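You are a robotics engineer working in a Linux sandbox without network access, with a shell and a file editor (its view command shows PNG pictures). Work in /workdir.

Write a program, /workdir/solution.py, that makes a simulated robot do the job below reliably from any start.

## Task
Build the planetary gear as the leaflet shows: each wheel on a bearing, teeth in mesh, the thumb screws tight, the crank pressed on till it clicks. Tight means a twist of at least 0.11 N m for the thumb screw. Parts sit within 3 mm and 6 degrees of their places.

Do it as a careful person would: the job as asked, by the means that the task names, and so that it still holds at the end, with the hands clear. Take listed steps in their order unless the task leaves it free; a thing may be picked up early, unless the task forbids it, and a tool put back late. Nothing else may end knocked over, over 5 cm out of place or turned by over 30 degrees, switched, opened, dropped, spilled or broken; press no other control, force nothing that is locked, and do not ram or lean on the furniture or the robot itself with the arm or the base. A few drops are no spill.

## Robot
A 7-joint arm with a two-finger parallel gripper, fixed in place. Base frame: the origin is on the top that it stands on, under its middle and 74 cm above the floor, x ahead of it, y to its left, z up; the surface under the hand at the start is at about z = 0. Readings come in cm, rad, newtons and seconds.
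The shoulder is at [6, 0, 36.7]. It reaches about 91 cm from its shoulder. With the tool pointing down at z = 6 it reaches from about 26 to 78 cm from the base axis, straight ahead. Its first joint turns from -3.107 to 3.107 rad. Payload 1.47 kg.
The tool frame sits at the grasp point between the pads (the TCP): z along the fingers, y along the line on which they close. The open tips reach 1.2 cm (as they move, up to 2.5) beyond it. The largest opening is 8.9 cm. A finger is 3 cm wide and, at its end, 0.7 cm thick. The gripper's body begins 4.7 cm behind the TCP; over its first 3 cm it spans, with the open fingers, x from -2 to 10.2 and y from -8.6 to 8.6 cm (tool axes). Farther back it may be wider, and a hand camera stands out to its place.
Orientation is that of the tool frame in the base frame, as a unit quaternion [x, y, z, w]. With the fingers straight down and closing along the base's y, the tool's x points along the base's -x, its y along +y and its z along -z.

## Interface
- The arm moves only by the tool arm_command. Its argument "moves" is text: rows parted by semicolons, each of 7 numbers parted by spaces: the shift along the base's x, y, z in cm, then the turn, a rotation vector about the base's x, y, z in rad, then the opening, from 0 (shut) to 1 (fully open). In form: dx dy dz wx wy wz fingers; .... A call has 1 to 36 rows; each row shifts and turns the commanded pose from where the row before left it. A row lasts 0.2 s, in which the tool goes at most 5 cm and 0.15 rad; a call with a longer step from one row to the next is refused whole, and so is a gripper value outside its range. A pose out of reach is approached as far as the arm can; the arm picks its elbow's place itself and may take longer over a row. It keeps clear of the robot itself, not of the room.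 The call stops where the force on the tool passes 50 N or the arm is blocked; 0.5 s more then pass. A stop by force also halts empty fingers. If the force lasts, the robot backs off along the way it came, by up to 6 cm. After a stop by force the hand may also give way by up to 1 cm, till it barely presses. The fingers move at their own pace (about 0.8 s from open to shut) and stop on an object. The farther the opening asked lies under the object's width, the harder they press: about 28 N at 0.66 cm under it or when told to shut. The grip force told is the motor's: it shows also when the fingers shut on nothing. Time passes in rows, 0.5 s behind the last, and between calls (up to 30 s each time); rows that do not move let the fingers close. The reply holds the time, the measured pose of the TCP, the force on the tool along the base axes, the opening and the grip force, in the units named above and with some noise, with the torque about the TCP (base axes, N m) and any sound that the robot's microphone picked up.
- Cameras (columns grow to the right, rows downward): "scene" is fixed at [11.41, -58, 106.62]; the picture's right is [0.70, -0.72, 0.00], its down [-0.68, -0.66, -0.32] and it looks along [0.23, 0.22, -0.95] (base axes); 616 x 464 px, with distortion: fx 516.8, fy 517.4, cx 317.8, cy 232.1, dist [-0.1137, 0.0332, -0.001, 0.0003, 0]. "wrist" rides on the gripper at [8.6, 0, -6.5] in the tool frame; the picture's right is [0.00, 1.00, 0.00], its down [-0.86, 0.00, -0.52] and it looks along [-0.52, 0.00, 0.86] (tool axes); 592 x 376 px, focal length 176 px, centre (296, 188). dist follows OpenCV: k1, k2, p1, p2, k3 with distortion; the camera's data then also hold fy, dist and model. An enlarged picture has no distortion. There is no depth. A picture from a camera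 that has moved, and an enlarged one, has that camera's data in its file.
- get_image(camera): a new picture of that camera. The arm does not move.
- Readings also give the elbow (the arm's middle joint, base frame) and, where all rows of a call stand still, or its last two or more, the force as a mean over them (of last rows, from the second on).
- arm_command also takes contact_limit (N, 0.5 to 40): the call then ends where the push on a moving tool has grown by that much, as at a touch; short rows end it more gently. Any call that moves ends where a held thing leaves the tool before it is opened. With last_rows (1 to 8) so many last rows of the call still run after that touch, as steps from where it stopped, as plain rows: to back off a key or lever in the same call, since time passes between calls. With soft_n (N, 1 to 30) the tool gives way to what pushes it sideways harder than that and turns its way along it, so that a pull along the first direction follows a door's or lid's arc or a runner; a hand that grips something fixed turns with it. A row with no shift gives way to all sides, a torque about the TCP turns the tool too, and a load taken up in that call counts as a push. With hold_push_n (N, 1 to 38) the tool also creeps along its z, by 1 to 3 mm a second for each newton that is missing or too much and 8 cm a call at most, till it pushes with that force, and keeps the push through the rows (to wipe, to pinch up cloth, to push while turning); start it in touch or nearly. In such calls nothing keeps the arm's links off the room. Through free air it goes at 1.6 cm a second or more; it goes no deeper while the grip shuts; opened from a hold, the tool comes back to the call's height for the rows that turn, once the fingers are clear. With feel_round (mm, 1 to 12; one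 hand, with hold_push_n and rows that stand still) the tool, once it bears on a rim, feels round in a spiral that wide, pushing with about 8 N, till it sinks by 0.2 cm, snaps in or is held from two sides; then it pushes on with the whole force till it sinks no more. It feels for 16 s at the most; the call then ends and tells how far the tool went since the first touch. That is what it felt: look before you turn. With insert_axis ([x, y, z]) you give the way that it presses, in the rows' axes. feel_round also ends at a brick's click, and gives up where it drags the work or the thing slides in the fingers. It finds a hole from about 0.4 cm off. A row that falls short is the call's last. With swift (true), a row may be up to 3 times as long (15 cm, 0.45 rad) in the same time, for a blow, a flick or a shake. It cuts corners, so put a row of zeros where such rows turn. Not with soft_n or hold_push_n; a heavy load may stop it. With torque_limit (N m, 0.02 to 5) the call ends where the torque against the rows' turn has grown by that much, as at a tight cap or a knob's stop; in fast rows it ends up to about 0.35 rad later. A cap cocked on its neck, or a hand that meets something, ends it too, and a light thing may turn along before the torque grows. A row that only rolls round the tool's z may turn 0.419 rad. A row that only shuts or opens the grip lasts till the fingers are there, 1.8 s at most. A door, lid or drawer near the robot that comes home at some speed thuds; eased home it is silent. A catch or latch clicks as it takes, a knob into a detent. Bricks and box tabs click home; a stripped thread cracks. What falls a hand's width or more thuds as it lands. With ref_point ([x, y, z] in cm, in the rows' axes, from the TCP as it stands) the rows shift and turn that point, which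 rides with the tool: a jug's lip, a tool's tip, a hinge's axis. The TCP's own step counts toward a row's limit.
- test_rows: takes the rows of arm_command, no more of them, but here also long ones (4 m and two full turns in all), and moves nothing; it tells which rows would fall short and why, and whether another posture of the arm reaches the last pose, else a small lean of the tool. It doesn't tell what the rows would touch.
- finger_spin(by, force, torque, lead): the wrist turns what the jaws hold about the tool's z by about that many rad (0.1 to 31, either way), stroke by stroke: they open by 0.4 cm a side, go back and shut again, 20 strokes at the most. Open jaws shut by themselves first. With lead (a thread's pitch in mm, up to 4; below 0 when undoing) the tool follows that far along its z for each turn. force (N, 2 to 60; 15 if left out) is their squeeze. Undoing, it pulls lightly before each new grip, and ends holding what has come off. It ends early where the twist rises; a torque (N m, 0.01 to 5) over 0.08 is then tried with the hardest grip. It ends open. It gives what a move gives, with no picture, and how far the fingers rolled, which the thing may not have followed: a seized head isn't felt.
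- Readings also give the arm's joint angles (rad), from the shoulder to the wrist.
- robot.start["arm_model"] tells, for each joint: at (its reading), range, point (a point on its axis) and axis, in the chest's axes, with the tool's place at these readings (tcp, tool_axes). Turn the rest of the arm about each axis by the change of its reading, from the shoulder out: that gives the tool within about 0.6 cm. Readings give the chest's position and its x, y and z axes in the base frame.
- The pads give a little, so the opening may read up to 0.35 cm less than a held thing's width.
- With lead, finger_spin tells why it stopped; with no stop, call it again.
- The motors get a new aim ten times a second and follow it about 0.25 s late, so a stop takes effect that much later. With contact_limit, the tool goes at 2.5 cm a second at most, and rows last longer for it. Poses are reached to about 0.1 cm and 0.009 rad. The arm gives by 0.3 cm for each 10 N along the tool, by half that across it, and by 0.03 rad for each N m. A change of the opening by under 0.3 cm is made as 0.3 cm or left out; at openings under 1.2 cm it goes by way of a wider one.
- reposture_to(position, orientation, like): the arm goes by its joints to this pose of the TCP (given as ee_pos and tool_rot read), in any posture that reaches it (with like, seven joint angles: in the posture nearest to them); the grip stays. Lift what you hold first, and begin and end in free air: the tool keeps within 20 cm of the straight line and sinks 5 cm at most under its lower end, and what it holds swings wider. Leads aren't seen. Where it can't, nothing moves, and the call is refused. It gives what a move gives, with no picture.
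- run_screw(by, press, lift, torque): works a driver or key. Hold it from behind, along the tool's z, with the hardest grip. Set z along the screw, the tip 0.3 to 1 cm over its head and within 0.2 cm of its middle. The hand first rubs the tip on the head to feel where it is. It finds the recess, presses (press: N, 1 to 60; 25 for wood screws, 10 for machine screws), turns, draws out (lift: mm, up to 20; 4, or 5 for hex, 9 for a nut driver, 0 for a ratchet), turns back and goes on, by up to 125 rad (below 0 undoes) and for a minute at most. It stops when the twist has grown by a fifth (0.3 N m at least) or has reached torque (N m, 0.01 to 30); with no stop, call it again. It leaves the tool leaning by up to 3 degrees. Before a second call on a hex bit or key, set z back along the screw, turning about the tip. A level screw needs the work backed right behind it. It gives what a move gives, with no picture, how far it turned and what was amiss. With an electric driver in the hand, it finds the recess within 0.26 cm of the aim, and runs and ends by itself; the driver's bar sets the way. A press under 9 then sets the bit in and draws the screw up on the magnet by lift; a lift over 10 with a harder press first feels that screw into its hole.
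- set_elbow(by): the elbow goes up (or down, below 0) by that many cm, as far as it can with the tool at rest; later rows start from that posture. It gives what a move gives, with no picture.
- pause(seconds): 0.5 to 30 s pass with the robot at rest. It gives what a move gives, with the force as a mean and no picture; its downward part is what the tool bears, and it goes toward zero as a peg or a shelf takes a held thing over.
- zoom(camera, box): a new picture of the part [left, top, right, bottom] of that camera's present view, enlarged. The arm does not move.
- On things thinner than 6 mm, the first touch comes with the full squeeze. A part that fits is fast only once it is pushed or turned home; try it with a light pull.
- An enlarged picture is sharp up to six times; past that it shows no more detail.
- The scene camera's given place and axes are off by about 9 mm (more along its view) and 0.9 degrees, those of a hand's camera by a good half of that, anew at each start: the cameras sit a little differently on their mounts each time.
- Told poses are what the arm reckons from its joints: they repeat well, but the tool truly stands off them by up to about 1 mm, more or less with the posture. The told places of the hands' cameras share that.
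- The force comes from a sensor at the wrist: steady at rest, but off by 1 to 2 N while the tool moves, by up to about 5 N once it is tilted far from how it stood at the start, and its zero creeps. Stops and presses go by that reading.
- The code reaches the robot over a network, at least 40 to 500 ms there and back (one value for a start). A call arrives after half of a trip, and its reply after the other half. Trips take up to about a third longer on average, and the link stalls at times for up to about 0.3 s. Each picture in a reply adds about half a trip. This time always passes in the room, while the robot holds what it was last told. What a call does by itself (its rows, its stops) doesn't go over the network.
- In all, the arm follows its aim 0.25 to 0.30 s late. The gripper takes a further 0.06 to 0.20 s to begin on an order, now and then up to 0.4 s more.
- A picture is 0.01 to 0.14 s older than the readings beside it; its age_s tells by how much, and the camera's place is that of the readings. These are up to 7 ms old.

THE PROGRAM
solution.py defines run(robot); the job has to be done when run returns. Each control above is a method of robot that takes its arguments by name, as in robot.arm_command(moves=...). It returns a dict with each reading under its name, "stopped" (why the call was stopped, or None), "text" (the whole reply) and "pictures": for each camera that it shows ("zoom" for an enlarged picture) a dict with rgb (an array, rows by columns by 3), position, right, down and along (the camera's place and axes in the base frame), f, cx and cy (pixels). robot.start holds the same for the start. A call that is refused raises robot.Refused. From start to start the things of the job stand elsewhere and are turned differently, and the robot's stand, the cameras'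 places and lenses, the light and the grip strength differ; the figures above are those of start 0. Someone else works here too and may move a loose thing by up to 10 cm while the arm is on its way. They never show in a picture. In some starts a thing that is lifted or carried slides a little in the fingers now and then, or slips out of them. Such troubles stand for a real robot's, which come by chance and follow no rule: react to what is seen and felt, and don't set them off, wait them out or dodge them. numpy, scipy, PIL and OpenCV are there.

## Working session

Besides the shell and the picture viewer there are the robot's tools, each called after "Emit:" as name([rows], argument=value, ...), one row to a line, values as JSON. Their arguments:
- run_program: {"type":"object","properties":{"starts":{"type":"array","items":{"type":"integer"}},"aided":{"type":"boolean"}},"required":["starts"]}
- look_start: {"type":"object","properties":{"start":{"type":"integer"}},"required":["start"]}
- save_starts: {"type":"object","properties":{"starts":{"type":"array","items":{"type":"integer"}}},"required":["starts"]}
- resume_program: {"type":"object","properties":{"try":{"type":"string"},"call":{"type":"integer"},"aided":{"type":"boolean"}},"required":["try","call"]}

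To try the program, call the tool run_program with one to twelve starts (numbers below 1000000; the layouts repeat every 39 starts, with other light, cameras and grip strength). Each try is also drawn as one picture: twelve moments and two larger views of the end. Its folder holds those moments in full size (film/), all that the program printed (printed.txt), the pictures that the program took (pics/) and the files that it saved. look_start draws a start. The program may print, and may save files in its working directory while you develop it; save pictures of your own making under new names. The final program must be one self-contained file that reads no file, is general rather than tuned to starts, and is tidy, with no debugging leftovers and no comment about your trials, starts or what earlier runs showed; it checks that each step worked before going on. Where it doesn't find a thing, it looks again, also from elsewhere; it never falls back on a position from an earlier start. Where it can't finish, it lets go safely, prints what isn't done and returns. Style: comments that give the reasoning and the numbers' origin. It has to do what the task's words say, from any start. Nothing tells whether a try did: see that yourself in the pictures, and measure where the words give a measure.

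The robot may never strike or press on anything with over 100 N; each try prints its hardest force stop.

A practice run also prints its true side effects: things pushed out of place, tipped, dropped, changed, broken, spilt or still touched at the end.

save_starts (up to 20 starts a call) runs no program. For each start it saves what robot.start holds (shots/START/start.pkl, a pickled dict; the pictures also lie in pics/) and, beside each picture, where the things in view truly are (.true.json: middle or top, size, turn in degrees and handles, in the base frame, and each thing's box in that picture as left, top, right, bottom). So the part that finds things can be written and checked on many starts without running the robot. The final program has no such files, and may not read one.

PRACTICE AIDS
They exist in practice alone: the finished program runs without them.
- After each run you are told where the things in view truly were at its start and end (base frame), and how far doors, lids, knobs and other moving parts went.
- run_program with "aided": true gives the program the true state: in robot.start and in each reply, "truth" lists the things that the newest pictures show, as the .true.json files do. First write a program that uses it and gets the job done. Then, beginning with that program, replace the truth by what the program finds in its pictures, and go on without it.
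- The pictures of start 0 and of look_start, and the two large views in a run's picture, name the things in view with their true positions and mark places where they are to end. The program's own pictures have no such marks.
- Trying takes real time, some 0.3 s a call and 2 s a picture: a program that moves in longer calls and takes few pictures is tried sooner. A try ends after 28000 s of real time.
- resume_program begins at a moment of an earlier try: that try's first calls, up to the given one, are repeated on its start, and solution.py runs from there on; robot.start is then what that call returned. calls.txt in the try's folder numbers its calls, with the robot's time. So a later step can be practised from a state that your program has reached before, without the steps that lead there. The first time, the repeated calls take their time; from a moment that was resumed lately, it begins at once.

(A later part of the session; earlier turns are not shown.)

```bash
cd /workdir; cat src/47_measure.py src/50_map.py src/55_grasps.py
```

```text
# ---------------------------------------------------------------- measuring a part's pose

LYING = turn(PI / 2 * Y)
# How a part can rest: turns of its frame, and how many headings of each differ.
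TILTS = [turn(polar(0.27, a)) for a in angles(6)]
RESTS = {
    "planet": [T @ turn(a * Z) for T in [np.eye(4)] + TILTS for a in angles(3, PI / 6)]
              + [turn(a * Z) @ LYING @ turn(PI / 12 * Z) for a in angles(8, PI)],
    "sun": [T @ turn(a * Z) for T in [np.eye(4)] + TILTS for a in angles(3, PI / 6)]
           + [turn(a * Z) @ turn(1.8 * Y) @ turn(PI / 12 * Z) for a in angles(16)],
    "ring": [np.eye(4)],
    "carrier": [turn(a * Z) for a in angles(12, 2 * PI / 3)],
    "spacer": [np.eye(4)] + [turn(a * Z) @ LYING for a in angles(12, PI)],
    "screw": [np.eye(4), DOWN] + [turn(a * Z) @ turn(lean * Y) for a in angles(30) for lean in (PI / 2, 1.12)],
    "crank": [turn(a * Z) @ turn(roll * X) for a in angles(30) for roll in (0, PI / 2)],
}


def floors_near(kit, point, margin):
    """The heights of what a thing within `margin` of the point may lie on: table, mat or plate."""
    at = apply(inv(kit), point)
    floors = {0.0: not inside(MAT, at, -margin), MAT_TOP: inside(MAT, at, margin), PLATE_TOP: inside(PLATE, at, margin + 1)}
    return kit[2, 3] + np.array([height for height, there in floors.items() if there])


def blob(view, kind, point, reach):
    """The mask of the largest patch of a part's colour within `reach` of a point, or None. For the
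    crank it holds all of them, as its knob can cut it in two."""
    scale, mask = view.scale(point), (colourfulness(view.rgb, kind) > 0.33).astype(np.uint8)
    mask = cv2.morphologyEx(cv2.morphologyEx(mask, cv2.MORPH_CLOSE, disc(0.08 * scale)), cv2.MORPH_OPEN, disc(0.09 * scale))
    _, labels = cv2.connectedComponents(mask)
    near = cv2.circle(np.zeros_like(mask), tuple(int(v) for v in view.project(point)), int(reach * scale), 1, -1)
    counts = np.bincount(labels[(near & mask) > 0], minlength=1)
    if counts.max() < 0.3 * scale ** 2:
        return None
    mask = np.isin(labels, counts.nonzero() if kind == "crank" else counts.argmax()).astype(np.uint8)
    return cv2.drawContours(mask, cv2.findContours(mask, cv2.RETR_EXTERNAL, cv2.CHAIN_APPROX_SIMPLE)[0], -1, 1, -1)


def centroid(mask):
    moments = cv2.moments(mask, binaryImage=True)
    return np.array([moments["m10"], moments["m01"]]) / max(moments["m00"], 1) + 0.5


def meeting_point(views, pixels, near):
    """Where the rays through the pixels meet; `near` settles what they leave open."""
    across = [np.eye(3) - np.outer(ray, ray) for ray in map(View.ray, views, pixels)]
    return np.linalg.solve(sum(across) + 1e-3 * np.eye(3),
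                           sum(A @ view.eye for A, view in zip(across, views)) + 1e-3 * near)


def facing(view, T):
    """1 where the view looks straight at the top of a part, -1 at its underside, 0 at its side."""
    return unit(view.eye - T[:3, 3]) @ T[:3, 2]


def seal_curves(view, T):
    return joined([rim(view, T, radius, 0.7 * (facing(view, T) > 0), sign) for radius, sign in zip(SEAL, (-1, 1))])


def part_cues(kind, view):
    if kind == "bearing":
        return [(view, view.light, seal_curves, 0.05)]
    if kind == "screw":   # polished steel may be lighter or darker than what is behind it
        return [(view, view.light, lambda v, T: outline(v, T, SHAPES[kind], 0), 0.05)]
    whole = SOLIDS[kind] if kind == "crank" else None
    cues = [(view, colourfulness(view.rgb, kind), lambda v, T: outline(v, T, SHAPES[kind], -1, whole), 0.1)]
    if kind == "crank":
        cues.append((view, view.light, lambda v, T: outline(v, T, KNOB, 1, whole), 0.05))
    return cues


def unhidden(cue, cover):
    """The cue without the points that a mask of nearer things covers."""
    view, image, curves, least_step = cue
    cover = cv2.dilate(cover, disc(5))

    def free_curves(view, T):
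        found = curves(view, T)
        if not len(found[0]):
            return found
        free = sample(cover, view.project(apply(T, found[0]))[None])[0] == 0
        return [column[free] for column in found]

    return view, image, free_curves, least_step


def refine(cues, T, pivot, spread, reaches):
    """The pose near T that fits the cues, and the share of edges that agree with it.

    spread is how far T may be off along and about the axes of the frame `pivot`."""
    def place(x):
        return pivot @ twist(x) @ inv(pivot) @ T

    coarse = max(1, cues[0][0].scale(T[:3, 3]) / 35)   # the models are no truer than 0.4 mm
    x, share = fit_edges(cues, place, np.zeros(6), np.array(spread, float), coarse * np.array(reaches))
    return place(x), share


def squared_up(kind, cues, T, share, floors):
    """A part that fits about as well standing or lying level does so, on what is under it."""
    axis, middle = T[:3, 2], Thing(kind, T).middle
    standing = abs(axis[2]) > 0.7
    off = swing(axis, Z * np.sign(axis[2]) if standing else unit(axis * [1, 1, 0]))
    span = np.ptp(np.vstack(SHAPES[kind]), axis=0).max()
    if norm(off) > 0.4 / span or (kind == "crank" and not standing):
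        return T
    flat = about(middle, off) @ T
    above = min(Thing(kind, flat).points[:, 2].min() - floors, key=abs)
    if abs(above) < 0.45:   # the arm's own reckoning may be off by a millimetre
        flat = shift(0, 0, np.clip(above, -0.08, 0.08) - above) @ flat
    flat, flat_share = refine(cues, flat, shift(middle), (0.3, 0.3, 0.003, 1e-4, 1e-4, 0.1), (6, 4, 3, 2))
    return flat if flat_share > share - 0.2 else T


def ring_phase(views, T):
    """The ring's pose with a tooth along x: their ridges are light, the gaps between them dark."""
    around = angles(720)
    ridges = apply(T, polar(np.array([[5.45], [5.6]]), around[None] + np.zeros((2, 1)), 1.5))
    total = 0
    for view in views:
        pixels = view.project(ridges)
        blue = sample(view.rgb[..., 2] - view.rgb[..., 0], pixels)
        seen = view.holds(pixels)
        total += ((blue - blue[seen].mean()) * seen * np.exp(36j * around)).sum()
    return T @ turn(np.angle(total) / 36 * Z)


def planet_way_up(views, T):
    """A planet's outline is the same from both faces; its underside has the wider hole."""
    def rim_contrast(S):
        total = 0
        for view in views:
            from_above = apply(inv(S), view.eye)[2] > 0.7
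            points, normals, _ = rim(view, S, *((PLANET_BORE, 1.4) if from_above else (PLANET_POCKET, 0)), 0)
            total += find_edges(view.light, view.project(apply(S, points)), normals, 3, 0)[1].mean()
        return total

    return max(T, T @ about((0, 0, 0.7), PI * X), key=rim_contrast)


def knob_side(views, T):
    """A lying crank's green outline is the same from both faces; its knob is where it is dark."""
    def brightness(S):
        masks = [silhouette(view, S, KNOB) for view in views]
        return sum((view.light * mask).sum() / max(mask.sum(), 1) for view, mask in zip(views, masks))

    return T if T[2, 2] > 0.7 else min(T, T @ about((0, 0, 0.635), PI * X), key=brightness)


def bearing_poses(views, near):
    pixels = []
    for view in views:
        box, z = (near[0] - 3, near[0] + 3, near[1] - 3, near[1] + 3), 1.6
        score = seal(view.from_above(view.light, np.eye(4), box, z, 0.04)[0], 25)
        pixels.append(view.project(plane_grid(box, z, 0.04).reshape(-1, 3)[score.argmax()]))
    return [(1.0, shift(meeting_point(views, pixels, near) - 0.7 * Z))]


def tilted_bearing(views, near, kit):
    """Like measure, for a bearing that leans on something or stands on its rim. The views are
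    from all round it, so that some of them show a seal."""
    offsets = plane_grid((-1.5, 1.51, -1.5, 1.51), 0, 0.1).reshape(-1, 3)
    marks = np.vstack([polar(radius, angles(20)) for radius in (0.5, np.mean(SEAL), 1.0)])
    weights, tries = np.repeat([0.5, -1, 0.5], 20) / 20, []
    for floor, tilt, a in itertools.product(floors_near(kit, near, 2.0), (0.35, 0.75, 1.15, 1.5), angles(14)):
        T = shift(*near[:2], floor + 1.1 * np.sin(tilt) + 0.35 * np.cos(tilt)) @ turn(polar(tilt, a)) @ shift(0, 0, -0.35)
        showing, scores = [view for view in views if abs(facing(view, T)) > 0.35], np.zeros(len(offsets))
        for view in showing:
            light = sample(view.light, view.project(apply(T, marks + 0.7 * (facing(view, T) > 0) * Z) + offsets[:, None]))
            scores += light @ weights / (2 * light.std(1) + 0.05) / (len(showing) + 0.5)
        tries.append((scores.max(), shift(offsets[scores.argmax()]) @ T))
    fits = []
    for _, T in sorted(tries, key=first, reverse=True)[:6]:
        cues = [cue for view in views if abs(facing(view, T)) > 0.35 for cue in part_cues("bearing", view)]
        if len(cues) > 1:
            fits.append(refine(cues, T, shift(T[:3, 3]), (0.3, 0.3, 0.4, 0.25, 0.25, 0.25), (9, 6, 4, 3, 2, 2)))
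    return max(fits, key=second, default=(None, 0.0))


def rough_poses(kind, views, near):
    """The few poses whose silhouettes cover the part's patches best, each with that share."""
    pieces, zoom = SHAPES[kind], 0.25
    reach = norm(np.ptp(np.vstack(pieces), axis=0)[:2]) / 2.5 + 0.5
    masks = [blob(view, kind, near, reach) for view in views]
    if any(mask is None for mask in masks):
        return []
    target = meeting_point(views, [centroid(mask) for mask in masks], near)
    masks = [cv2.resize(mask, None, fx=zoom, fy=zoom, interpolation=cv2.INTER_AREA) for mask in masks]

    def drawn(T):
        whole = [silhouette(view, T, pieces, zoom) for view in views]
        if kind == "crank" and T[2, 2] > 0.7:   # its knob hides the end of it
            return [mask & ~silhouette(view, T, KNOB, zoom) for view, mask in zip(views, whole)]
        return whole

    def centred(R):
        T = shift(target - Thing(kind, R, pieces).middle) @ R
        T = shift(target - meeting_point(views, [centroid(mask) / zoom for mask in drawn(T)], near)) @ T
        return np.mean([(a & b).sum() / max((a | b).sum(), 1) for a, b in zip(drawn(T), masks)]), T

    poses = []
    for best in sorted(map(centred, RESTS[kind]), key=first, reverse=True)[:3]:
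        for step in (0.1, 0.1, 0.05, 0.025):
            for way in np.vstack([np.eye(3), -np.eye(3)]):
                best = max(best, centred(turn(step * way) @ best[1]), key=first)
        poses.append(best)
    return [(covered, knob_side(views, T) if kind == "crank" else T) for covered, T in poses]


class Knurl:
    """Finds a thumb screw by its lines, as its polished steel may be as grey as the mat: the knurl
    runs along the screw, and the thread makes the shank look busy."""

    HEAD = (0, 0, 2.0)

    def __init__(self, views, near, covers=None):
        self.views, self.fields = views, []
        for i, view in enumerate(views):
            dy, dx = np.gradient(view.light)
            blurred = cv2.GaussianBlur(np.dstack([dx * dx - dy * dy, 2 * dx * dy, dx * dx + dy * dy]),
                                       (0, 0), 0.035 * view.scale(near))
            grain = 3 * np.median(blurred[..., 2]) + 3e-5
            field = blurred / (blurred[..., 2:] + grain * np.array([1, 1, 6])) * (saturation(view.rgb) < 0.4)[..., None]
            self.fields.append((field * (1 if covers is None else 1 - covers[i][..., None])).astype(np.float32))

    @staticmethod
    def side_marks(view, T):
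        """Groups of points, each with weights for lines along the screw and for any lines."""
        facing = heading(apply(inv(T), view.eye) - Knurl.HEAD)
        round_it = facing + np.arcsin(np.linspace(-0.93, 0.93, 14))
        side, head, shank = polar(1, facing + PI / 2), np.linspace(1.57, 2.45, 6), np.linspace(0.1, 1.1, 8)
        groups = [(polar(0.95, round_it, z), 1, 0) for z in head]
        groups += [(polar(0.95, round_it, z), -0.8, 0) for z in (1.33, 1.43, 2.59, 2.69)]
        groups += [(np.outer([-r, r], side) + z * Z, -0.8, 0) for r in (1.08, 1.2) for z in head]
        groups += [(np.outer([-0.15, 0, 0.15], side) + z * Z, 0, 1.5) for z in shank]
        groups += [(np.outer([-0.42, 0.42], side) + z * Z, 0, -1.2) for z in shank[:5]]
        return groups + [(np.outer([-0.15, 0, 0.15], side) - 0.2 * Z, 0, -1.2)]

    # Likewise for a screw that stands on its head, with lines round it: the collar's and the tip's
    # rims are smooth, the head's is notched, and the faces between them are blank.
    END_MARKS = [(polar(radius, angles(40), z), lined, busy) for radius, z, lined, busy in (
        (0.2, 0.02, 0.5, 0.5), (0.57, 1.28, 1.6, 0), (0.76, 1.5, 0, -0.9), (SCREW_RIM, 1.5, -0.9, 2.1),
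        (1.15, 1.5, 0, -1.7))]

    def pattern(self, view, T):
        """Pixels, with weights for the direction of the lines there and for their presence."""
        upturned = T[2, 2] < -0.9
        groups = self.END_MARKS if upturned else self.side_marks(view, T)
        points = np.vstack([group[0] for group in groups])
        lined, busy = np.vstack([np.tile(group[1:], (len(group[0]), 1)) for group in groups]).T
        pixels = view.project(apply(T, points))
        way = (view.project(apply(T, points + 0.1 * (np.cross(Z, points) if upturned else Z))) - pixels) @ [1, 1j]
        doubled = -lined * (way / np.maximum(abs(way), 1e-6)) ** 2
        return pixels, np.c_[doubled.real, doubled.imag, busy] / 120

    def scores(self, T, offsets=np.zeros((1, 3))):
        total, head = 0, apply(T, self.HEAD)
        for view, field in zip(self.views, self.fields):
            pixels, expected = self.pattern(view, T)
            moves = view.project(head + offsets) - view.project(head)
            total = total + (sample(field, pixels + moves[:, None]) * expected).sum((1, 2))
        return total / len(self.views)

    def refine(self, T, pivot, spread):
        """Like refine for edges; the grade is about 0.85 for a screw in full view."""
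        spread = np.array(spread, float)
        free = spread > 1e-3

        def place(x):
            six = np.zeros(6)
            six[free] = x * spread[free]
            return pivot @ twist(six) @ inv(pivot) @ T

        x = np.zeros(free.sum())
        for size in (1.0, 0.4):
            x = minimize(lambda x: 0.004 * x @ x - self.scores(place(x))[0], x, method="Nelder-Mead",
                         options=dict(initial_simplex=x + size * np.vstack([np.eye(len(x)), 0 * x]) - 0.2 * size,
                                      xatol=0.03, fatol=5e-4)).x
        return place(x), self.scores(place(x))[0]

    def search(self, near, kit):
        offsets = plane_grid((-1.5, 1.51, -1.5, 1.51), 0, 0.15).reshape(-1, 3)
        tries = []
        for rest in RESTS["screw"]:
            for floor in floors_near(kit, near, 2.0):
                T = shift(*(near - apply(rest, self.HEAD))[:2], floor - Thing("screw", rest).points[:, 2].min()) @ rest
                scores = self.scores(T, offsets)
                T = shift(offsets[scores.argmax()]) @ T
                if floor in floors_near(kit, apply(T, self.HEAD), 0.3):
                    tries.append((scores.max(), T))
        fits = [self.refine(T, shift(apply(T, self.HEAD)), (0.15, 0.15, 0.04, 0, 0, 0.15))
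                for _, T in sorted(tries, key=first, reverse=True)[:4]]
        T, grade = max(fits, key=second, default=(shift(near), 0.0))
        # It may also lie aslant, across an edge.
        aslant, better = self.refine(T, shift(apply(T, self.HEAD)), (0.1, 0.1, 0.2, 0.15, 0.15, 0.05))
        return (aslant, better) if better > grade + 0.06 else (T, grade)


def measure(kind, views, near, kit):
    """The pose of the part of that kind near a point, and a grade up to 1 for how well it fits."""
    if kind == "screw":
        return Knurl(views, near).search(near, kit)
    cues = [cue for view in views for cue in part_cues(kind, view)]
    fits = []
    for covered, T in bearing_poses(views, near) if kind == "bearing" else rough_poses(kind, views, near):
        T, share = refine(cues, T, shift(Thing(kind, T).middle), (0.3, 0.3, 0.4, 0.15, 0.15, 0.15), (9, 6, 4, 3, 2, 2))
        fits.append(((covered + share) / 2, share, T))
    if not fits:
        return None, 0.0
    grade, share, T = max(fits, key=first)
    T = squared_up(kind, cues, T, share, floors_near(kit, near, 2.0))
    if kind == "spacer" and T[2, 2] < -0.7:   # its ends are alike
        T = T @ about((0, 0, 1.105), PI * X)
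    if kind in ("ring", "planet"):
        T = (ring_phase if kind == "ring" else planet_way_up)(views, T)
    return T, grade


# ---------------------------------------------------------------- what stands in the way

POST = cylinder(5, 0, 90, (-10, 15))
COLUMN = cylinder(7.5, 0, 42, (6, 0))
LEAFLET_SLOPE, LEAFLET_TOP = 1.25, 25.0        # they lean back by about 45 degrees


class Heights:
    """The top of whatever stands on each square millimetre of the table.

    The hand comes from above, so a pose that is clear of this map can be reached and left
    straight up."""

    BOX, CELL = (-85, 60, -50, 60), 0.1
    AROUND = np.vstack([polar(1, angles(8)), np.zeros((1, 3))])

    def __init__(self, kit, leaflet_foot):
        """leaflet_foot(x) is the y in the kit frame at which the leaflets meet the table."""
        self.kit, self.to_kit = kit, inv(kit)
        self.costs = {}   # of tool poses already weighed against this map
        x, y = (np.arange(a, b, self.CELL) for a, b in (self.BOX[:2], self.BOX[2:]))
        ramp = (y[:, None] - leaflet_foot(x)[None, :]) * LEAFLET_SLOPE
        self.grid = np.clip(ramp, 0, LEAFLET_TOP).astype(np.float32)
        self.add(np.eye(4), [box_points(*STAND, 50), POST, COLUMN])
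        self.add(kit, [block(MAT, 0, MAT_TOP), block(RACK, 0, 1.15)]
                 + [cylinder(RACK_BOSS, 0, RACK_TOP, at) for at in RACK_SOCKETS]
                 + PEGS)

    def cells(self, points):
        return (apply(self.to_kit, points)[..., :2] - self.BOX[::2]) / self.CELL

    def add(self, T, pieces):
        for piece in pieces:
            points = apply(T, piece)
            hull = cv2.convexHull(np.round(self.cells(points)).astype(np.int32))
            x0, y0 = np.maximum(hull.min((0, 1)), 0)
            x1, y1 = hull.max((0, 1)) + 1
            window = self.grid[y0:max(y1, 0), x0:max(x1, 0)]
            if window.size:
                layer = np.zeros_like(window)
                cv2.fillConvexPoly(layer, hull - (x0, y0), float((points[:, 2] - self.kit[2, 3]).max()))
                np.maximum(window, layer, out=window)

    def clear(self, point, radius):
        cv2.circle(self.grid, tuple(int(round(v)) for v in self.cells(point)), int(radius / self.CELL), 0, -1)

    def copy(self):
        other = object.__new__(Heights)
        other.__dict__.update(self.__dict__, grid=self.grid.copy(), costs={})
        return other

    def gap(self, points, margin):
        """How far the points are above everything within `margin` sideways of them."""
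        cells = np.round(self.cells(points[:, None] + margin * self.AROUND)).astype(int)
        x, y = (np.clip(cells[..., i], 0, self.grid.shape[1 - i] - 1) for i in (0, 1))
        return (points[:, 2] - self.kit[2, 3] - self.grid[y, x].max(1)).min()

    def room(self, T, openings):
        """The widest of a few sideways margins that the fingers have at T; 0 if they have none."""
        fingers, body = (apply(T, np.vstack(p)) for p in zip(*(hand_points(round(o, 1)) for o in openings)))
        for margin in (1.0, 0.5, 0.25, 0.12):
            if self.gap(fingers, margin) > -0.02 and self.gap(body, 0.6 + margin) > 0.6 + margin:
                return margin
        return 0.0

    def lets_pass(self, T, points):
        return self.gap(apply(T, points), 1.2) > 1.2

    def free_spots(self, radius):
        """Places on the mat with nothing but bare mat within the radius, and how much more."""
        bare = cv2.distanceTransform((abs(self.grid - MAT_TOP) < 0.01).astype(np.uint8), cv2.DIST_L2, 5) * self.CELL
        spots = apply(self.kit, plane_grid(MAT, MAT_TOP, 2.0).reshape(-1, 3))
        x, y = np.round(self.cells(spots)).astype(int).T
        return spots[bare[y, x] > radius], bare[y, x][bare[y, x] > radius] - radius


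# ---------------------------------------------------------------- grasps

# pose: of the tool, in the part's frame; up: the way in, likewise; fitting: the part can be put
# in its place with this grasp.
Grasp = collections.namedtuple("Grasp", "pose width up cost fitting")

# For a standing part: where the finger tips go, the heading of the closing axis, the width and
# a cost. Wheels are taken between two teeth, so that each pad bears on two and squares them;
# the ring by its wall, with the inner pad on the teeth 15 degrees to either side.
STANDING = {
    "bearing": [((0, 0, 0.1), a, 2.2, 0) for a in angles(24)],
    "planet": [((0, 0, z), a + PI / 12, 4.06, 2 * z - 0.3) for a in angles(12) for z in (0.15, 0.55)],
    "sun": [((0, 0, 3.0), a, 2.0, 0) for a in angles(24)],
    "ring": [(polar(5.74, a, z), a + flip, 1.62, z - 0.45) for a in angles(18) + PI / 36
             for flip in (0, PI) for z in (0.45, 0.85)],
    "spacer": [((0, 0, z), a, 1.3, 2 * z - 1.9) for a in angles(24) for z in (0.95, 1.35)],
    "carrier": [(polar(r, a, 0.1), a + side, 2.0, 2 * (r - 3.3)) for a in angles(3)
                for side in (PI / 2, -PI / 2) for r in (3.3, 3.9)],
    "screw": [((0, 0, 1.7), a, 1.9, 0) for a in angles(24)],
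    "crank": [((0, 0, 0.12), side, 2.55, 0) for side in (PI / 2, -PI / 2)],
}
# For a lying part: points on the axis of its round stretch, and its width there.
ON_ITS_SIDE = {
    "bearing": ([(0, 0, 0.35)], 2.2),
    "planet": ([(0, 0, 0.7), (0, 0, 1.4)], 4.06),
    "sun": ([(0, 0, 3.4), (0, 0, 4.4)], 2.0),
    "spacer": ([(0, 0, z) for z in (1.1, 1.5, 0.7, 1.85, 0.35)], 1.3),
    "screw": ([(0, 0, z) for z in (2.0, 2.35, 1.65)], 1.9),
    "crank": ([(4.95, 0, z) for z in (3.0, 3.5)], 1.52),
}
# Where that will not do, it is moved first, taken by its ends: points between them, the width,
# and how far past those points the tips may go. A screw's tip would slip off the pad's edge.
BY_ITS_ENDS = {
    "bearing": ([(0, 0, 0.35)], 0.7, (0.45, 0.1)),
    "planet": ([(0, 0, 0.7)], 1.4, (0.45, 0.1)),
    "spacer": ([(0, 0, 1.1)], 2.21, (0.45, 0.1)),
    "screw": ([(0, 0, 1.26)], 2.52, (0.6, 0.4)),
    "crank": ([(x, 0, 0.635) for x in (2.4, 1.2, 0)], 1.27, (0.45, 0.1)),
}


def pinch(low, up, closing, width, lean, slide=0.0):
    """The tool leaning about its closing axis, with the lowest of its pads at `low`."""
    along = apply(turn(lean * closing), -up)
    R = np.eye(4)
    R[:3, :3] = np.stack([np.cross(closing, along), closing, along], 1)
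    corner = PAD_HALF - PAD_CORNER
    x = -np.sign(R[:3, 0] @ up) * corner * min(1, abs(lean) / 0.35) + slide
    rise = PAD_CORNER + (corner - abs(x)) * abs(np.sin(lean))
    return shift(low + rise * up) @ R @ shift(-x, 0, PAD_CORNER - tip_reach(width))


@functools.lru_cache(maxsize=None)
def faces_of(kind):
    return [ConvexHull(piece).equations for piece in SOLIDS[kind]]


def fouls(kind, grasp):
    """Whether the hand, a little open, would be in the part itself at the grasp or just above it."""
    points = apply(grasp.pose, np.vstack(hand_points(round(grasp.width + 0.6, 1))))
    points = points[norm(points, axis=1) < 8]
    points = np.vstack([points, points + 0.7 * grasp.up])
    return any(((points @ faces[:, :3].T + faces[:, 3]).max(1, initial=-1) < 0).any() for faces in faces_of(kind))


def grasps_of(thing):
    """The plain ways to take a part as it lies, the plainest first."""
    up = thing.pose[2, :3]
    if abs(up[2]) > 0.7:
        return standing_grasps(thing.kind, np.sign(up[2]))
    return lying_grasps(thing.kind, round(heading(up), 3)) if thing.kind in ON_ITS_SIDE else []


def usable(kind, grasps):
    return sorted((grasp for grasp in grasps if not fouls(kind, grasp)), key=lambda grasp: grasp.cost)


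@functools.lru_cache(maxsize=None)
def standing_grasps(kind, way_up):
    up, top, found = way_up * Z, np.vstack(SHAPES[kind])[:, 2].max(), []
    for low, angle, width, cost in STANDING[kind]:
        low = np.array(low) if way_up > 0 else np.r_[low[:2], top - 0.12]
        leans = [(0, 0.8), (0.2, 0), (0.35, 0), (0.55, 0), (0.8, 0), (0.8, 0.7)]
        for lean, slide in [(0, 0), *leans, *-np.array(leans)]:
            found.append(Grasp(pinch(low, up, polar(1, angle), width, lean, slide), width, up,
                               cost + 3 * abs(lean) + abs(slide), lean == 0 and way_up > 0))
    return usable(kind, found)


@functools.lru_cache(maxsize=None)
def lying_grasps(kind, roll_angle):
    up, (points, width), found = polar(1, roll_angle), ON_ITS_SIDE[kind], []
    for (order, point), side, lean, spare in itertools.product(
            enumerate(points), (1, -1), rad([0, 15, -15, 30, -30, 45, -45, 52, -52, 60, -60]), (0.14, 0.35)):
        pose = pinch(np.array(point) - min(width / 2 - spare, 1.0) * up, up, side * np.cross(Z, up), width, lean)
        # A screw cannot stand, so it goes straight to its pin: taken aslant over its head, with the
        # camera seeing it from the side.
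        fitting = kind == "screw" and pose[2, 2] < -0.7 and pose[:3, 0] @ up > 0 and point[2] > 1.9
        found.append(Grasp(pose, width, up, 0.2 * order + abs(abs(lean) - 0.85 * fitting) + 0.5 * fitting + 4 * spare, fitting))
    return usable(kind, found)


def awkward_grasps(thing):
    """For a part that lies beside the mat's edge or at the end of the arm's reach: the tips go
    barely past its widest, and the hand may lean round its axis or be a little askew to it."""
    kind, vertical, found = thing.kind, thing.pose[2, :3], []
    if abs(vertical[2]) > 0.7 or kind not in ON_ITS_SIDE:
        return []
    points, width = ON_ITS_SIDE[kind]
    leans = [(0, 0), (0, 1.0), (0, -1.0)] + [(s * a, 0) for a in (0.22, 0.45, 0.7) for s in (1, -1)]
    for side, roll, askew, (lean, slide), depth in itertools.product(
            (1, -1), (0, 0.2, -0.2, 0.4, -0.4), (0, 0.3, -0.3), leans, (0.3, 0.1)):
        up = polar(1, heading(vertical) + roll)
        closing, span = apply(turn(askew * up), side * np.cross(Z, up)), width + 0.6 * abs(askew)
        cost = 1.2 + abs(roll) + 4 * abs(askew) + 0.6 * abs(lean) + 0.3 * abs(slide) - 4 * depth
        found.append(Grasp(pinch(points[0] - depth * up, up, closing, span, lean, slide), span, up, cost, False))
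    up, (ends, length, depths) = polar(1, heading(vertical)), BY_ITS_ENDS.get(kind, ([], 0, []))
    for point, side, lean, depth in itertools.product(ends, (1, -1), (0, 0.3, -0.3, 0.55, -0.55), depths):
        if abs(vertical[2]) < 0.2:
            found.append(Grasp(pinch(point - depth * up, up, side * Z, length, lean), length, up,
                               1 + abs(lean) - 2 * depth + (kind == "screw"), False))
    return usable(kind, found)


def resting(kind, up, spot, yaw):
    """The pose of a part that lies on a spot with its own direction `up` upwards."""
    R = turn(yaw * Z) @ (DOWN if up[2] < -0.99 else turn(swing(up, Z)))
    points = Thing(kind, R).points
    middle = (points.min(0) + points.max(0)) / 2
    return shift(spot - np.r_[middle[:2], points[:, 2].min()]) @ R
```

```bash
cd /workdir; cat src/60_job.py src/70_handle.py
```

```text
# ---------------------------------------------------------------- getting about and looking

class Workplace:
    """The arm at the table: knows the kit's frame and the obstacles, travels and takes views."""

    def __init__(self, robot):
        self.robot = robot
        self.arm = Arm(robot)
        self.kit = self.fixed = self.maps = None
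        self.base = None     # the kit frame as the base plate has it: the plate lies loose on the mat
        self.things = []     # every loose thing seen, as Thing
        self.built = [Thing("base", np.eye(4))]   # the parts in their places, in the plate's frame
        self.refuted = []    # kinds and places of patches that proved to be no such part
        self.held = None     # the part in the hand, as Thing with its pose in the tool frame

    def set_kit(self, kit, leaflet_foot=lambda x: np.full(len(x), 15.5)):
        self.kit = self.base = kit
        self.fixed = Heights(kit, leaflet_foot)

    def heights(self, without=None):
        heights = self.fixed.copy()
        for frame, things in ((np.eye(4), self.things), (self.base, self.built)):
            for thing in things:
                if thing is not without:
                    heights.add(frame @ thing.pose, thing.solid)
        return heights

    def posture(self, T, heights):
        """Joint angles for T with the forearm clear of the room, or None."""
        q = self.arm.kin.inverse(T)
        if q is None or heights.gap(self.arm.kin.link_points(q), 1.0) < 1.5:
            return None
        return q

    def bulk(self):
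        """Points on the hand and on what it holds, in the tool frame."""
        load = [self.held.points[::5]] if self.held else []
        return np.vstack([*hand_points(round(self.arm.opening, 1)), *load])

    def way_to(self, goal, q):
        """Poses from here to the goal as the joints would go to q, and how many of them only roll.

        Rows that roll far get shared out among the wrist's joints, which twists the arm."""
        arm = self.arm
        start, q0 = arm.pose, arm.joints
        roll = q[6] - q0[6] if abs(q[6] - q0[6]) > 2.2 else 0
        rolled = [start @ turn(a * Z) for a in np.linspace(0, roll, 1 + int(abs(roll) / 0.3))]
        start, q0 = rolled[-1], q0 + roll * np.eye(7)[6]
        shares = np.linspace(0, 1, 2 + int(max(norm(goal[:3, 3] - start[:3, 3]) / 4, abs(q - q0).max() / 0.13)))
        way = [arm.kin.forward(q0 + s * (q - q0))[0] for s in shares]
        off = start[:3, 3] - way[0][:3, 3], goal[:3, 3] - way[-1][:3, 3]
        for s, T in zip(shares, way):   # the joint model is 0.6 cm off: bend the way to its ends
            T[:3, 3] += (1 - s) * off[0] + s * off[1]
            T[2, 3] = (1 - s) * start[2, 3] + s * goal[2, 3]
        return rolled + way[1:-1] + [goal], len(rolled) - 1

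    def travel(self, goal):
        """Up as far as the way needs, across, and down to the goal."""
        arm, heights, bulk = self.arm, self.heights(), self.bulk()
        q = arm.kin.inverse(goal)
        if q is None:
            raise Trouble("a pose is out of reach")
        way, rolls = self.way_to(goal, q)
        # Any loose thing may have been moved into the way, so the hand crosses above them all.
        loose = max([thing.points[:, 2].max() for thing in self.things], default=PATCHES["sun"][1]) + 0.7
        for floor in np.arange(min(arm.position[2], goal[2, 3]), 45, 1.0):
            raised = [shift(0, 0, max(0, floor - T[2, 3])) @ T for T in way]
            if all(apply(T, bulk)[:, 2].min() > loose and heights.lets_pass(T, bulk) for T in raised):
                break
        else:
            raise Trouble("no free way for the hand")
        if rolls:
            if floor > arm.position[2]:
                arm.move(raised[0], 4.5)
            if arm.reposture(raised[rolls], np.r_[arm.joints[:6], q[6]]):
                raised = raised[rolls:]
        stopped = arm.follow(raised if raised[0][2, 3] > arm.position[2] + 0.2 else raised[1:])
        if stopped:
            raise Trouble(f"the way was cut short: {stopped}")
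        above = arm.kin.inverse(raised[-1])
        if (norm(arm.position - raised[-1][:3, 3]) > 0.5 or norm(rotvec(goal @ inv(arm.pose))) > 0.04
                or abs(arm.joints - (q if above is None else above)).max() > 0.7):
            self.right_posture(raised[-1], q, heights)
        if norm(arm.position - goal[:3, 3]) > 0.25 and arm.probe(goal, 8):
            arm.move(raised[-1])
            raise Trouble("the hand met something on its way down")

    def right_posture(self, T, q, heights):
        """Sets a drifted elbow or wrist right, above T: told poses repeat only in like postures, and a
        low elbow could strike something. Where the arm finds no way at once, it goes in stages."""
        arm = self.arm
        for rise, stages in ((5, 1), (12, 1), (12, 5), (20, 5)):
            high = shift(0, 0, rise) @ T
            arm.move(shift(0, 0, high[2, 3] - arm.position[2]) @ arm.pose, 4.5)
            aim = arm.kin.inverse(high)
            postures = np.linspace(arm.joints, q if aim is None else aim, stages + 1)[1:]
            poses = [arm.kin.forward(between)[0] for between in postures[:-1]] + [high]
            if (all(heights.lets_pass(shift(0, 0, -3) @ P, self.bulk()) for P in poses)
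                    and all(map(arm.reposture, poses, postures))):
                break
        arm.move(shift(0, 0, arm.position[2] - T[2, 3]) @ T)
        arm.move(T)

    def view_from(self, eyes, points):
        """Brings the camera to one of the eyes, the first if it is no harder to reach, with the
        points in sight above the fingers. Tells whether one would do."""
        arm, heights, options = self.arm, self.heights(), []
        for order, eye in enumerate(eyes):
            bearing = heading(eye - arm.kin.shoulder)
            now = -wrap(heading(arm.pose[:3, 1]) + PI / 2 - bearing)   # about the last joint's angle
            options += [(order + abs(roll - now) + max(0, abs(roll) - 2) + 6 * abs(lean), eye, bearing, roll, lean)
                        for roll in np.r_[now, np.arange(-2.75, 2.8, 0.25)] for lean in (0, 0.25, -0.25, 0.5)]
        for _, eye, bearing, roll, lean in sorted(options, key=first):
            T = turn(bearing * Z) @ turn(-lean * Y) @ turn((PI - roll) * Z) @ DOWN
            T[:3, 3] = eye - T[:3, :3] @ CAMERA[:3, 3]
            view = arm.camera(T)
            pixels = view.project(points)
            if (view.holds(pixels, 6).all() and pixels[:, 1].max() < view.centre[1] + 25
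                    and heights.lets_pass(T, self.bulk()) and self.posture(T, heights) is not None):
                self.travel(T)
                return True
        return False

    def find_kit(self):
        """Wide pictures tell roughly where the kit is, and closer looks confirm it. Failing that,
        the hand goes high up for new pictures, straight on and to either side."""
        arm, pictures = self.arm, self.robot.start["pictures"].values()
        bearing = heading(arm.position - arm.kin.shoulder)
        for aside in (0, 0.7, -0.7, 1.4, -1.4, 0):
            frames = [found for picture in pictures for found in rough_kit_frames(View(picture))]
            for _, frame in sorted(frames, key=first, reverse=True)[:2]:
                self.set_kit(frame)
                try:
                    self.centre_on_base()
                    return self.calibrate()
                except Trouble as trouble:
                    print(f"base plate: {trouble}")
            arm.lift(max(0.5, 36 - arm.position[2]), 4.5)
            self.travel(shift(arm.kin.shoulder + polar(42, bearing + aside, 8)) @ turn((bearing + aside + PI) * Z) @ DOWN)
            pictures = [self.robot.get_image(camera=name)["pictures"][name] for name in ("scene", "wrist")]
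        raise Trouble("the base plate was not found")

    def centre_on_base(self):
        around = apply(self.kit, polar(11, angles(12), TRACK_TOP))
        # From this height the fingers clear the leaflets, even if the kit is not where it seems.
        if not self.view_from([apply(self.kit, (x, -3, LEAFLET_TOP + 11)) for x in (6, 0, -6)], around):
            raise Trouble("its likely place is out of sight")
        view, cell, box = self.arm.look(around), 0.1, (-12, 12, -12, 12)
        light, _ = view.from_above(view.pale, self.kit, box, TRACK_TOP, cell)
        off = abs(norm(plane_grid((-7.5, 7.55, -7.5, 7.55), 0, cell), axis=-1) - np.mean(TRACK_RADII))
        track, beside = off < 0.3, (off > 0.4) & (off < 0.8)
        score = cv2.filter2D(light, -1, (track / track.sum() - beside / beside.sum()).astype(np.float32))
        row, column = np.unravel_index(score.argmax(), score.shape)
        frame = self.kit @ shift(box[0] + column * cell, box[2] + row * cell, 0)
        x, share = fit_edges([(view, view.pale, track_curves, 0.03)], lambda x: level(frame, x), np.zeros(4),
                             np.array([1, 1, 1, 0.01]), (8, 5, 3, 2))
        if share < 0.5:
            raise Trouble("its track is not at the likely place")
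        self.set_kit(frame @ shift(x[0], x[1], 0))

    def calibrate(self):
        """Fits the camera's seat on the hand, and the kit's pose, to views of the base plate.

        Views with the wrist rolled fix the seat sideways, leaning ones fix it along the fingers,
        and views with the plate off to one side tell the camera's roll from the kit's."""
        arm, views, biases = self.arm, [], []
        centre = apply(self.kit, (0, 0, 4.0))
        bearing = heading(centre - arm.kin.shoulder)
        around = apply(self.kit, np.vstack([polar(7.4, angles(12), TRACK_TOP), PINS + PIN_TOP * Z]))
        for roll, lean, aside, distance in ((0, 0.45, 0, 10), (0, 0, 7, 10), (0, 0, -7, 10), (0, -0.3, 0, 12),
                                            (1.1, 0, 5, 9), (2.2, 0, -3, 10), (-1.1, 0, -5, 9), (-2.2, 0, 3, 10)):
            T = (shift(centre) @ turn((bearing + PI - roll) * Z) @ DOWN @ turn(lean * Y)
                 @ shift(-1, aside, -distance))
            self.travel(T)
            arm.rest()
            views.append(arm.look(around))
            tool, told = views[-1].told @ inv(CAMERA), told_pose(arm.reply)
            biases.append(np.r_[tool[:3, 3] - told[:3, 3], rotvec(tool @ inv(told))])
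        arm.bias = np.mean(biases, 0)
        mount, kit, share = fit_camera(views, self.kit)
        if share < 0.5:
            raise Trouble("the hand camera could not be calibrated on it")
        grey = np.median(np.vstack([v.picture["rgb"][::4, ::4].reshape(-1, 3) for v in views]), 0)
        arm.gains = grey.mean() / grey   # mat and plate fill these pictures, and both are grey
        arm.mount = mount
        self.set_kit(kit)
        self.maps = Survey(kit)

    def picture_of(self, points, height, aside=np.zeros(3)):
        """An enlarged picture of the points from about `height` above them, or None."""
        middle = points.mean(0) + aside
        inward = unit((self.arm.kin.shoulder - middle) * [1, 1, 0])
        eyes = [middle + (height + up) * Z + back * inward
                for up, back in ((0, 0), (0, -4), (0, 4), (5, 0), (5, -7), (5, 7), (10, 0), (5, 14), (10, 24))]
        return self.arm.look(points) if self.view_from(eyes, points) else None

    def picture_beside(self, points):
        """A second picture from 7 cm aside, which gives the depth, or None."""
        eye, (x, y) = self.arm.camera().eye, self.arm.pose[:3, :2].T
        x = unit(x * [1, 1, 0])
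        eyes = [eye + 7 * way + up * Z for up in (0, 5) for way in (x, y, -y, -x)]
        return self.arm.look(points) if self.view_from(eyes, points) else None

    def survey(self, tiles, aside=np.zeros(3)):
        """Looks over the tiles, and takes what is in them for patches yet to be measured."""
        self.arm.grip(FULL_OPENING)
        for tile in tiles:
            view = self.picture_of(apply(self.kit, block(tile, 0, 2)), 27, aside)
            if view:
                self.maps.add(tile, view, self.base, self.built[1:])

        def seen(thing):
            return any(inside(tile, apply(inv(self.kit), thing.middle)) for tile in tiles)

        patches = [patch for patch in self.maps.things() if seen(patch)]
        for patch in patches:
            for kind, point in self.refuted:
                patch.merit *= 0.25 if kind == patch.kind and norm((patch.middle - point)[:2]) < 1.5 else 1
        self.things = [thing for thing in self.things if not seen(thing)] + patches
        note("survey", tiles, patches)

    def survey_round(self, point, radius):
        at = apply(inv(self.kit), point)
        self.survey([tile for tile in TILES if inside(tile, at, radius)])

    def examine(self, thing):
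        """Measures a thing in two close views. Tells whether it is the part it was taken for."""
        size = np.ptp(np.vstack(SOLIDS[thing.kind]), axis=0)
        radius = max(*size[:2], 0.6 * size[2], 2.4) / 2 + (2.2 if thing.kind == "crank" else 1.2)
        near = thing.middle if thing.measured else np.r_[thing.middle[:2], floors_near(self.kit, thing.middle, 0).max() + 0.8]
        around = near + np.vstack([polar(radius, angles(8)), [0.7 * size[2] * Z]])
        self.arm.grip(FULL_OPENING)
        views = [self.picture_of(around, max(15, 11 + 1.5 * radius))]
        views += [views[0] and self.picture_beside(around)]
        pose, grade = measure(thing.kind, views, near, self.kit) if all(views) else (None, 0)
        if thing.kind == "bearing" and grade < 0.74:
            views = list(filter(None, (self.picture_of(around, 13, polar(9, a)) for a in angles(5))))
            pose, grade = tilted_bearing(views, near, self.kit)
        note("examine", thing.kind, grade, pose, thing, views)
        # True parts grade 0.75 or more; a doubtful patch has to do as well.
        thing.measured = grade > (0.62 if thing.merit > 0.3 else 0.74) and not any(
            part.kind == thing.kind and norm((self.base @ part.pose - pose)[:3, 3]) < 1 for part in self.built)
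        if not thing.measured:
            thing.merit = 0
            self.refuted.append((thing.kind, near))
            return False
        thing.pose, thing.solid, thing.merit = pose, SOLIDS[thing.kind], 1.0

        def stands_for_it(other):
            if other.kind == thing.kind:
                return norm((other.middle - thing.middle)[:2]) < 0.4 * size[:2].max()
            return not other.measured and thing.kind != "ring" and thing.distance(other.middle) < 0.3

        self.things = [other for other in self.things if other is thing or not stands_for_it(other)]
        return True


# ---------------------------------------------------------------- taking and setting down

ROOM_COST = {1.0: 0, 0.5: 0.3, 0.25: 1.2, 0.12: 3.0}
RELEASE = 0.6     # the fingers open by this much to let go
Pick = collections.namedtuple("Pick", "grasp opening")


class Handler(Workplace):
    """Plans grasps, picks parts up, checks how they sit in the hand and sets them down."""

    grasp = None    # by which the held part was taken
    scene = None    # where a part was last handled, and so where to look if it is lost

    def strain(self, T, openings, heights):
        """A cost for having the tool at T: little room, a joint near its end, a straight wrist."""
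        key = (tuple(np.round(T, 3).ravel()), openings)
        if key not in heights.costs:
            room = heights.room(T, openings)
            q = self.posture(T, heights) if room else None
            # A wrist bent backwards or far aside hangs low, and the arm twists on its way there.
            if (q is None or abs(q[6]) > 2.9 or q[5] < -0.1 or abs(q[4]) > 1.7
                    or self.arm.kin.inverse(shift(0, 0, 7) @ T) is None):
                heights.costs[key] = np.inf
            else:
                near_ends = np.maximum([abs(q[6]) - 2.3, 0.8 - q[3], 0.6 - q[5]], 0)
                heights.costs[key] = ROOM_COST[room] + 0.1 * abs(q[6]) + 0.2 * abs(q[4]) + near_ends @ (1, 2, 1.5)
        return heights.costs[key]

    def best_goal(self, in_hand, width, goals, heights, enough=0.0):
        """The cheapest of the goals for a part held so, with its cost."""
        best = (np.inf, None)
        for goal in goals:
            T = goal @ inv(in_hand)
            if T[2, 2] < -0.45:   # the fingers lean by 63 degrees at most
                best = min(best, (self.strain(T, (width, width + RELEASE), heights), goal), key=first)
            if best[0] < enough:
                break
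        return best

    def plan(self, thing, grasps, goals_for, heights):
        """The cheapest Pick with which the part can also be brought to a goal, or None."""
        best, least = None, np.inf
        for grasp in grasps:
            if grasp.cost + 0.15 >= least:
                break
            T, up = thing.pose @ grasp.pose, thing.pose[:3, :3] @ grasp.up
            for play, cost in ((1.2, grasp.cost), (0.6, grasp.cost + 0.4)):
                opening = grasp.width + play
                if cost >= least or not heights.room(shift(2 * up) @ T, (opening,)):
                    continue
                cost += self.strain(T, (opening, grasp.width), heights)
                if cost < least:
                    cost += self.best_goal(inv(grasp.pose), grasp.width, goals_for(grasp), heights, 0.8)[0] // 0.8
                if cost < least:
                    best, least = Pick(grasp, opening), cost
        return best

    def part_fitter(self, thing, margin=0.4):
        """Takes a picture where the hand is; returns a function that fits the part's pose to it."""
        points = thing.points
        view = self.arm.look(np.vstack([points.min(0) - margin, points.max(0) + margin, points]))
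        cover = self.arm.fingers_in(view)
        knurl = thing.kind == "screw" and Knurl([view], thing.middle, [cover])
        cues = [unhidden(cue, cover) for cue in part_cues(thing.kind, view)]

        def fit(start, pivot, spread):
            if knurl:
                pose, grade = knurl.refine(start, pivot, spread)
            else:
                pose, grade = refine(cues, start, pivot, spread, (12, 8, 5, 3, 2))
            note("fit", thing.kind, grade, pose, thing.pose, pivot, view)
            return ring_phase([view], pose) if thing.kind == "ring" else pose, grade

        return fit

    def pick(self, thing, pick):
        arm, grasp = self.arm, pick.grasp
        up = thing.pose[:3, :3] @ grasp.up
        tips = apply(grasp.pose, hand_points(round(grasp.width, 1))[0]) @ grasp.up
        depth = (np.vstack(SHAPES[thing.kind]) @ grasp.up).max() - tips.min()
        self.scene = thing.middle
        arm.grip(pick.opening)
        self.travel(shift((depth + 2.5) * up) @ thing.pose @ grasp.pose)
        pose, grade = self.part_fitter(thing)(thing.pose, shift(thing.middle), (0.15, 0.15, 1e-4, 1e-4, 1e-4, 0.04))
        end_on = abs(facing(arm.camera(), pose))
        if grade < 0.55 and {"screw": end_on > 0.75, "bearing": end_on < 0.4}.get(thing.kind):
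            pose = thing.pose   # little of its knurl or seal shows from here; the fingers will tell
        elif grade < 0.45 or norm(Thing(thing.kind, pose).middle - thing.middle) > 0.4:
            thing.measured = False
            raise Trouble(f"the {thing.kind} is no longer where it was")
        thing.pose = pose
        T = pose @ grasp.pose
        arm.move(shift((depth + 0.4) * up) @ T)
        touched = arm.probe(T, 4)
        if touched and (arm.position - T[:3, 3]) @ up > 0.25:
            raise Trouble(f"the fingers met something above the {thing.kind}")
        if not touched and norm(arm.position - T[:3, 3]) > 0.1:
            arm.move(T)
        before = arm.pose
        arm.grip(0)
        # The pads centre the part between them; the closing may also shake the arm a little.
        in_hand = inv(shift((arm.position - before[:3, 3]) * [0, 0, 1]) @ before) @ pose
        in_hand = shift(0, -(in_hand @ grasp.pose)[1, 3], 0) @ in_hand
        note("picked", thing.kind, arm.opening, in_hand, inv(grasp.pose))
        if not -0.4 < arm.opening - grasp.width < 0.25:
            thing.measured, closed = False, arm.opening
            arm.grip(pick.opening)
            raise Trouble(f"the fingers closed to {closed:.1f} cm on the {thing.kind}")
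        self.things.remove(thing)
        self.held, self.grasp = Thing(thing.kind, in_hand), grasp
        arm.move(shift(1.8 * up) @ arm.pose, 0.75)

    def holding(self):
        return self.held is not None and self.arm.opening > 0.6 * self.grasp.width

    def check_hold(self):
        """Measures where the part sits between the pads: it can slide and swing in their plane.
        Tells whether the picture showed that."""
        arm = self.arm
        if not self.holding():
            raise Trouble(f"the {self.held.kind} has slipped out of the fingers")
        thing = Thing(self.held.kind, arm.pose @ self.held.pose)
        closing = arm.pose[:3, 1]
        pivot = shift(apply(arm.pose, (0, 0, tip_reach(self.grasp.width) - 0.5)))
        pivot[:3, :3] = np.stack([unit(np.cross(closing, Z)), closing, unit(Z - closing * closing[2])], 1)
        fit = self.part_fitter(thing, 0.8)
        free = (0.1, 0.06, 0.15, 0.005, 0.03, 0.02)
        poses = [thing.pose]
        if thing.kind == "sun":   # its round shaft can roll between the pads, and its teeth with it
            poses = [thing.pose @ turn(a * Z) for a in wrap(angles(5, PI / 6), PI / 6)]
        pose, grade = max((fit(start, pivot, free) for start in poses), key=second)
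        for drop, swung, start in itertools.product((0.2, 0.45, 0.7, 1.0), (0, 0.15, -0.15), poses):
            if grade > (0.45 if thing.kind == "screw" else 0.62):   # as good as an unmoved part gets
                break
            start = pivot @ shift(0, 0, -drop) @ turn(swung * Y) @ inv(pivot) @ start
            other, better = fit(start, pivot, free)
            pose, grade = (other, better) if better > grade + 0.1 else (pose, grade)
        if grade < 0.4:
            return False
        # One picture tells the depth only to a millimetre, that of a screw's knurl to three, and
        # glare makes short parts seem aslant. Changes as small as that are mostly the picture's.
        moved = inv(pivot) @ pose @ inv(thing.pose) @ pivot
        undo, spread = np.zeros(6), np.array(free)
        doubt, share = (0.35, 1.0) if thing.kind == "screw" else (0.15, 0.5)
        if abs(moved[0, 3]) < doubt:
            undo[0], spread[0] = -share * moved[0, 3], 0.015
        if thing.kind in ("bearing", "spacer", "screw") and abs(rotvec(moved)[1]) < 0.15:
            undo[4], spread[4] = -rotvec(moved)[1], 0.002
        pose, _ = fit(pivot @ twist(undo) @ inv(pivot) @ pose, pivot, spread)
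        self.held.pose = inv(arm.pose) @ pose
        return True

    def carry(self, goals, hover, enough=0.0):
        """Brings the held part above the best of the goals, and returns that goal. The finger tips
        may seem a hair too deep for it, as the part's height in the hand is not known that well."""
        heights = self.heights()
        for slack in (0, 0.4):
            raised = [shift(0, 0, slack) @ goal for goal in goals]
            cost, goal = self.best_goal(self.held.pose, self.grasp.width, raised, heights, enough)
            if goal is not None:
                note("goal", cost)
                goal = shift(0, 0, -slack) @ goal
                self.travel(shift(0, 0, hover) @ goal @ inv(self.held.pose))
                return goal
        raise Trouble(f"there is no room to put the {self.held.kind} down as it is held")

    def let_go(self):
        """Opens the fingers a little; returns the part as it was left."""
        thing = Thing(self.held.kind, self.arm.pose @ self.held.pose)
        self.arm.grip(self.grasp.width + RELEASE)
        self.held, self.scene = None, thing.middle
        return thing

    def set_down(self, goals, enough=0.0):
        """Carries the held part to one of the goals, lowers it till it touches, and leaves it there."""
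        goal = self.carry(goals, 3.0, enough)
        self.check_hold()
        T = goal @ inv(self.held.pose)
        self.arm.move(shift(0, 0, 1.2) @ T)
        self.arm.probe(shift(0, 0, -0.6) @ T, 2.5, 0.3)
        self.things.append(self.let_go())
        self.arm.lift(3.5)
```

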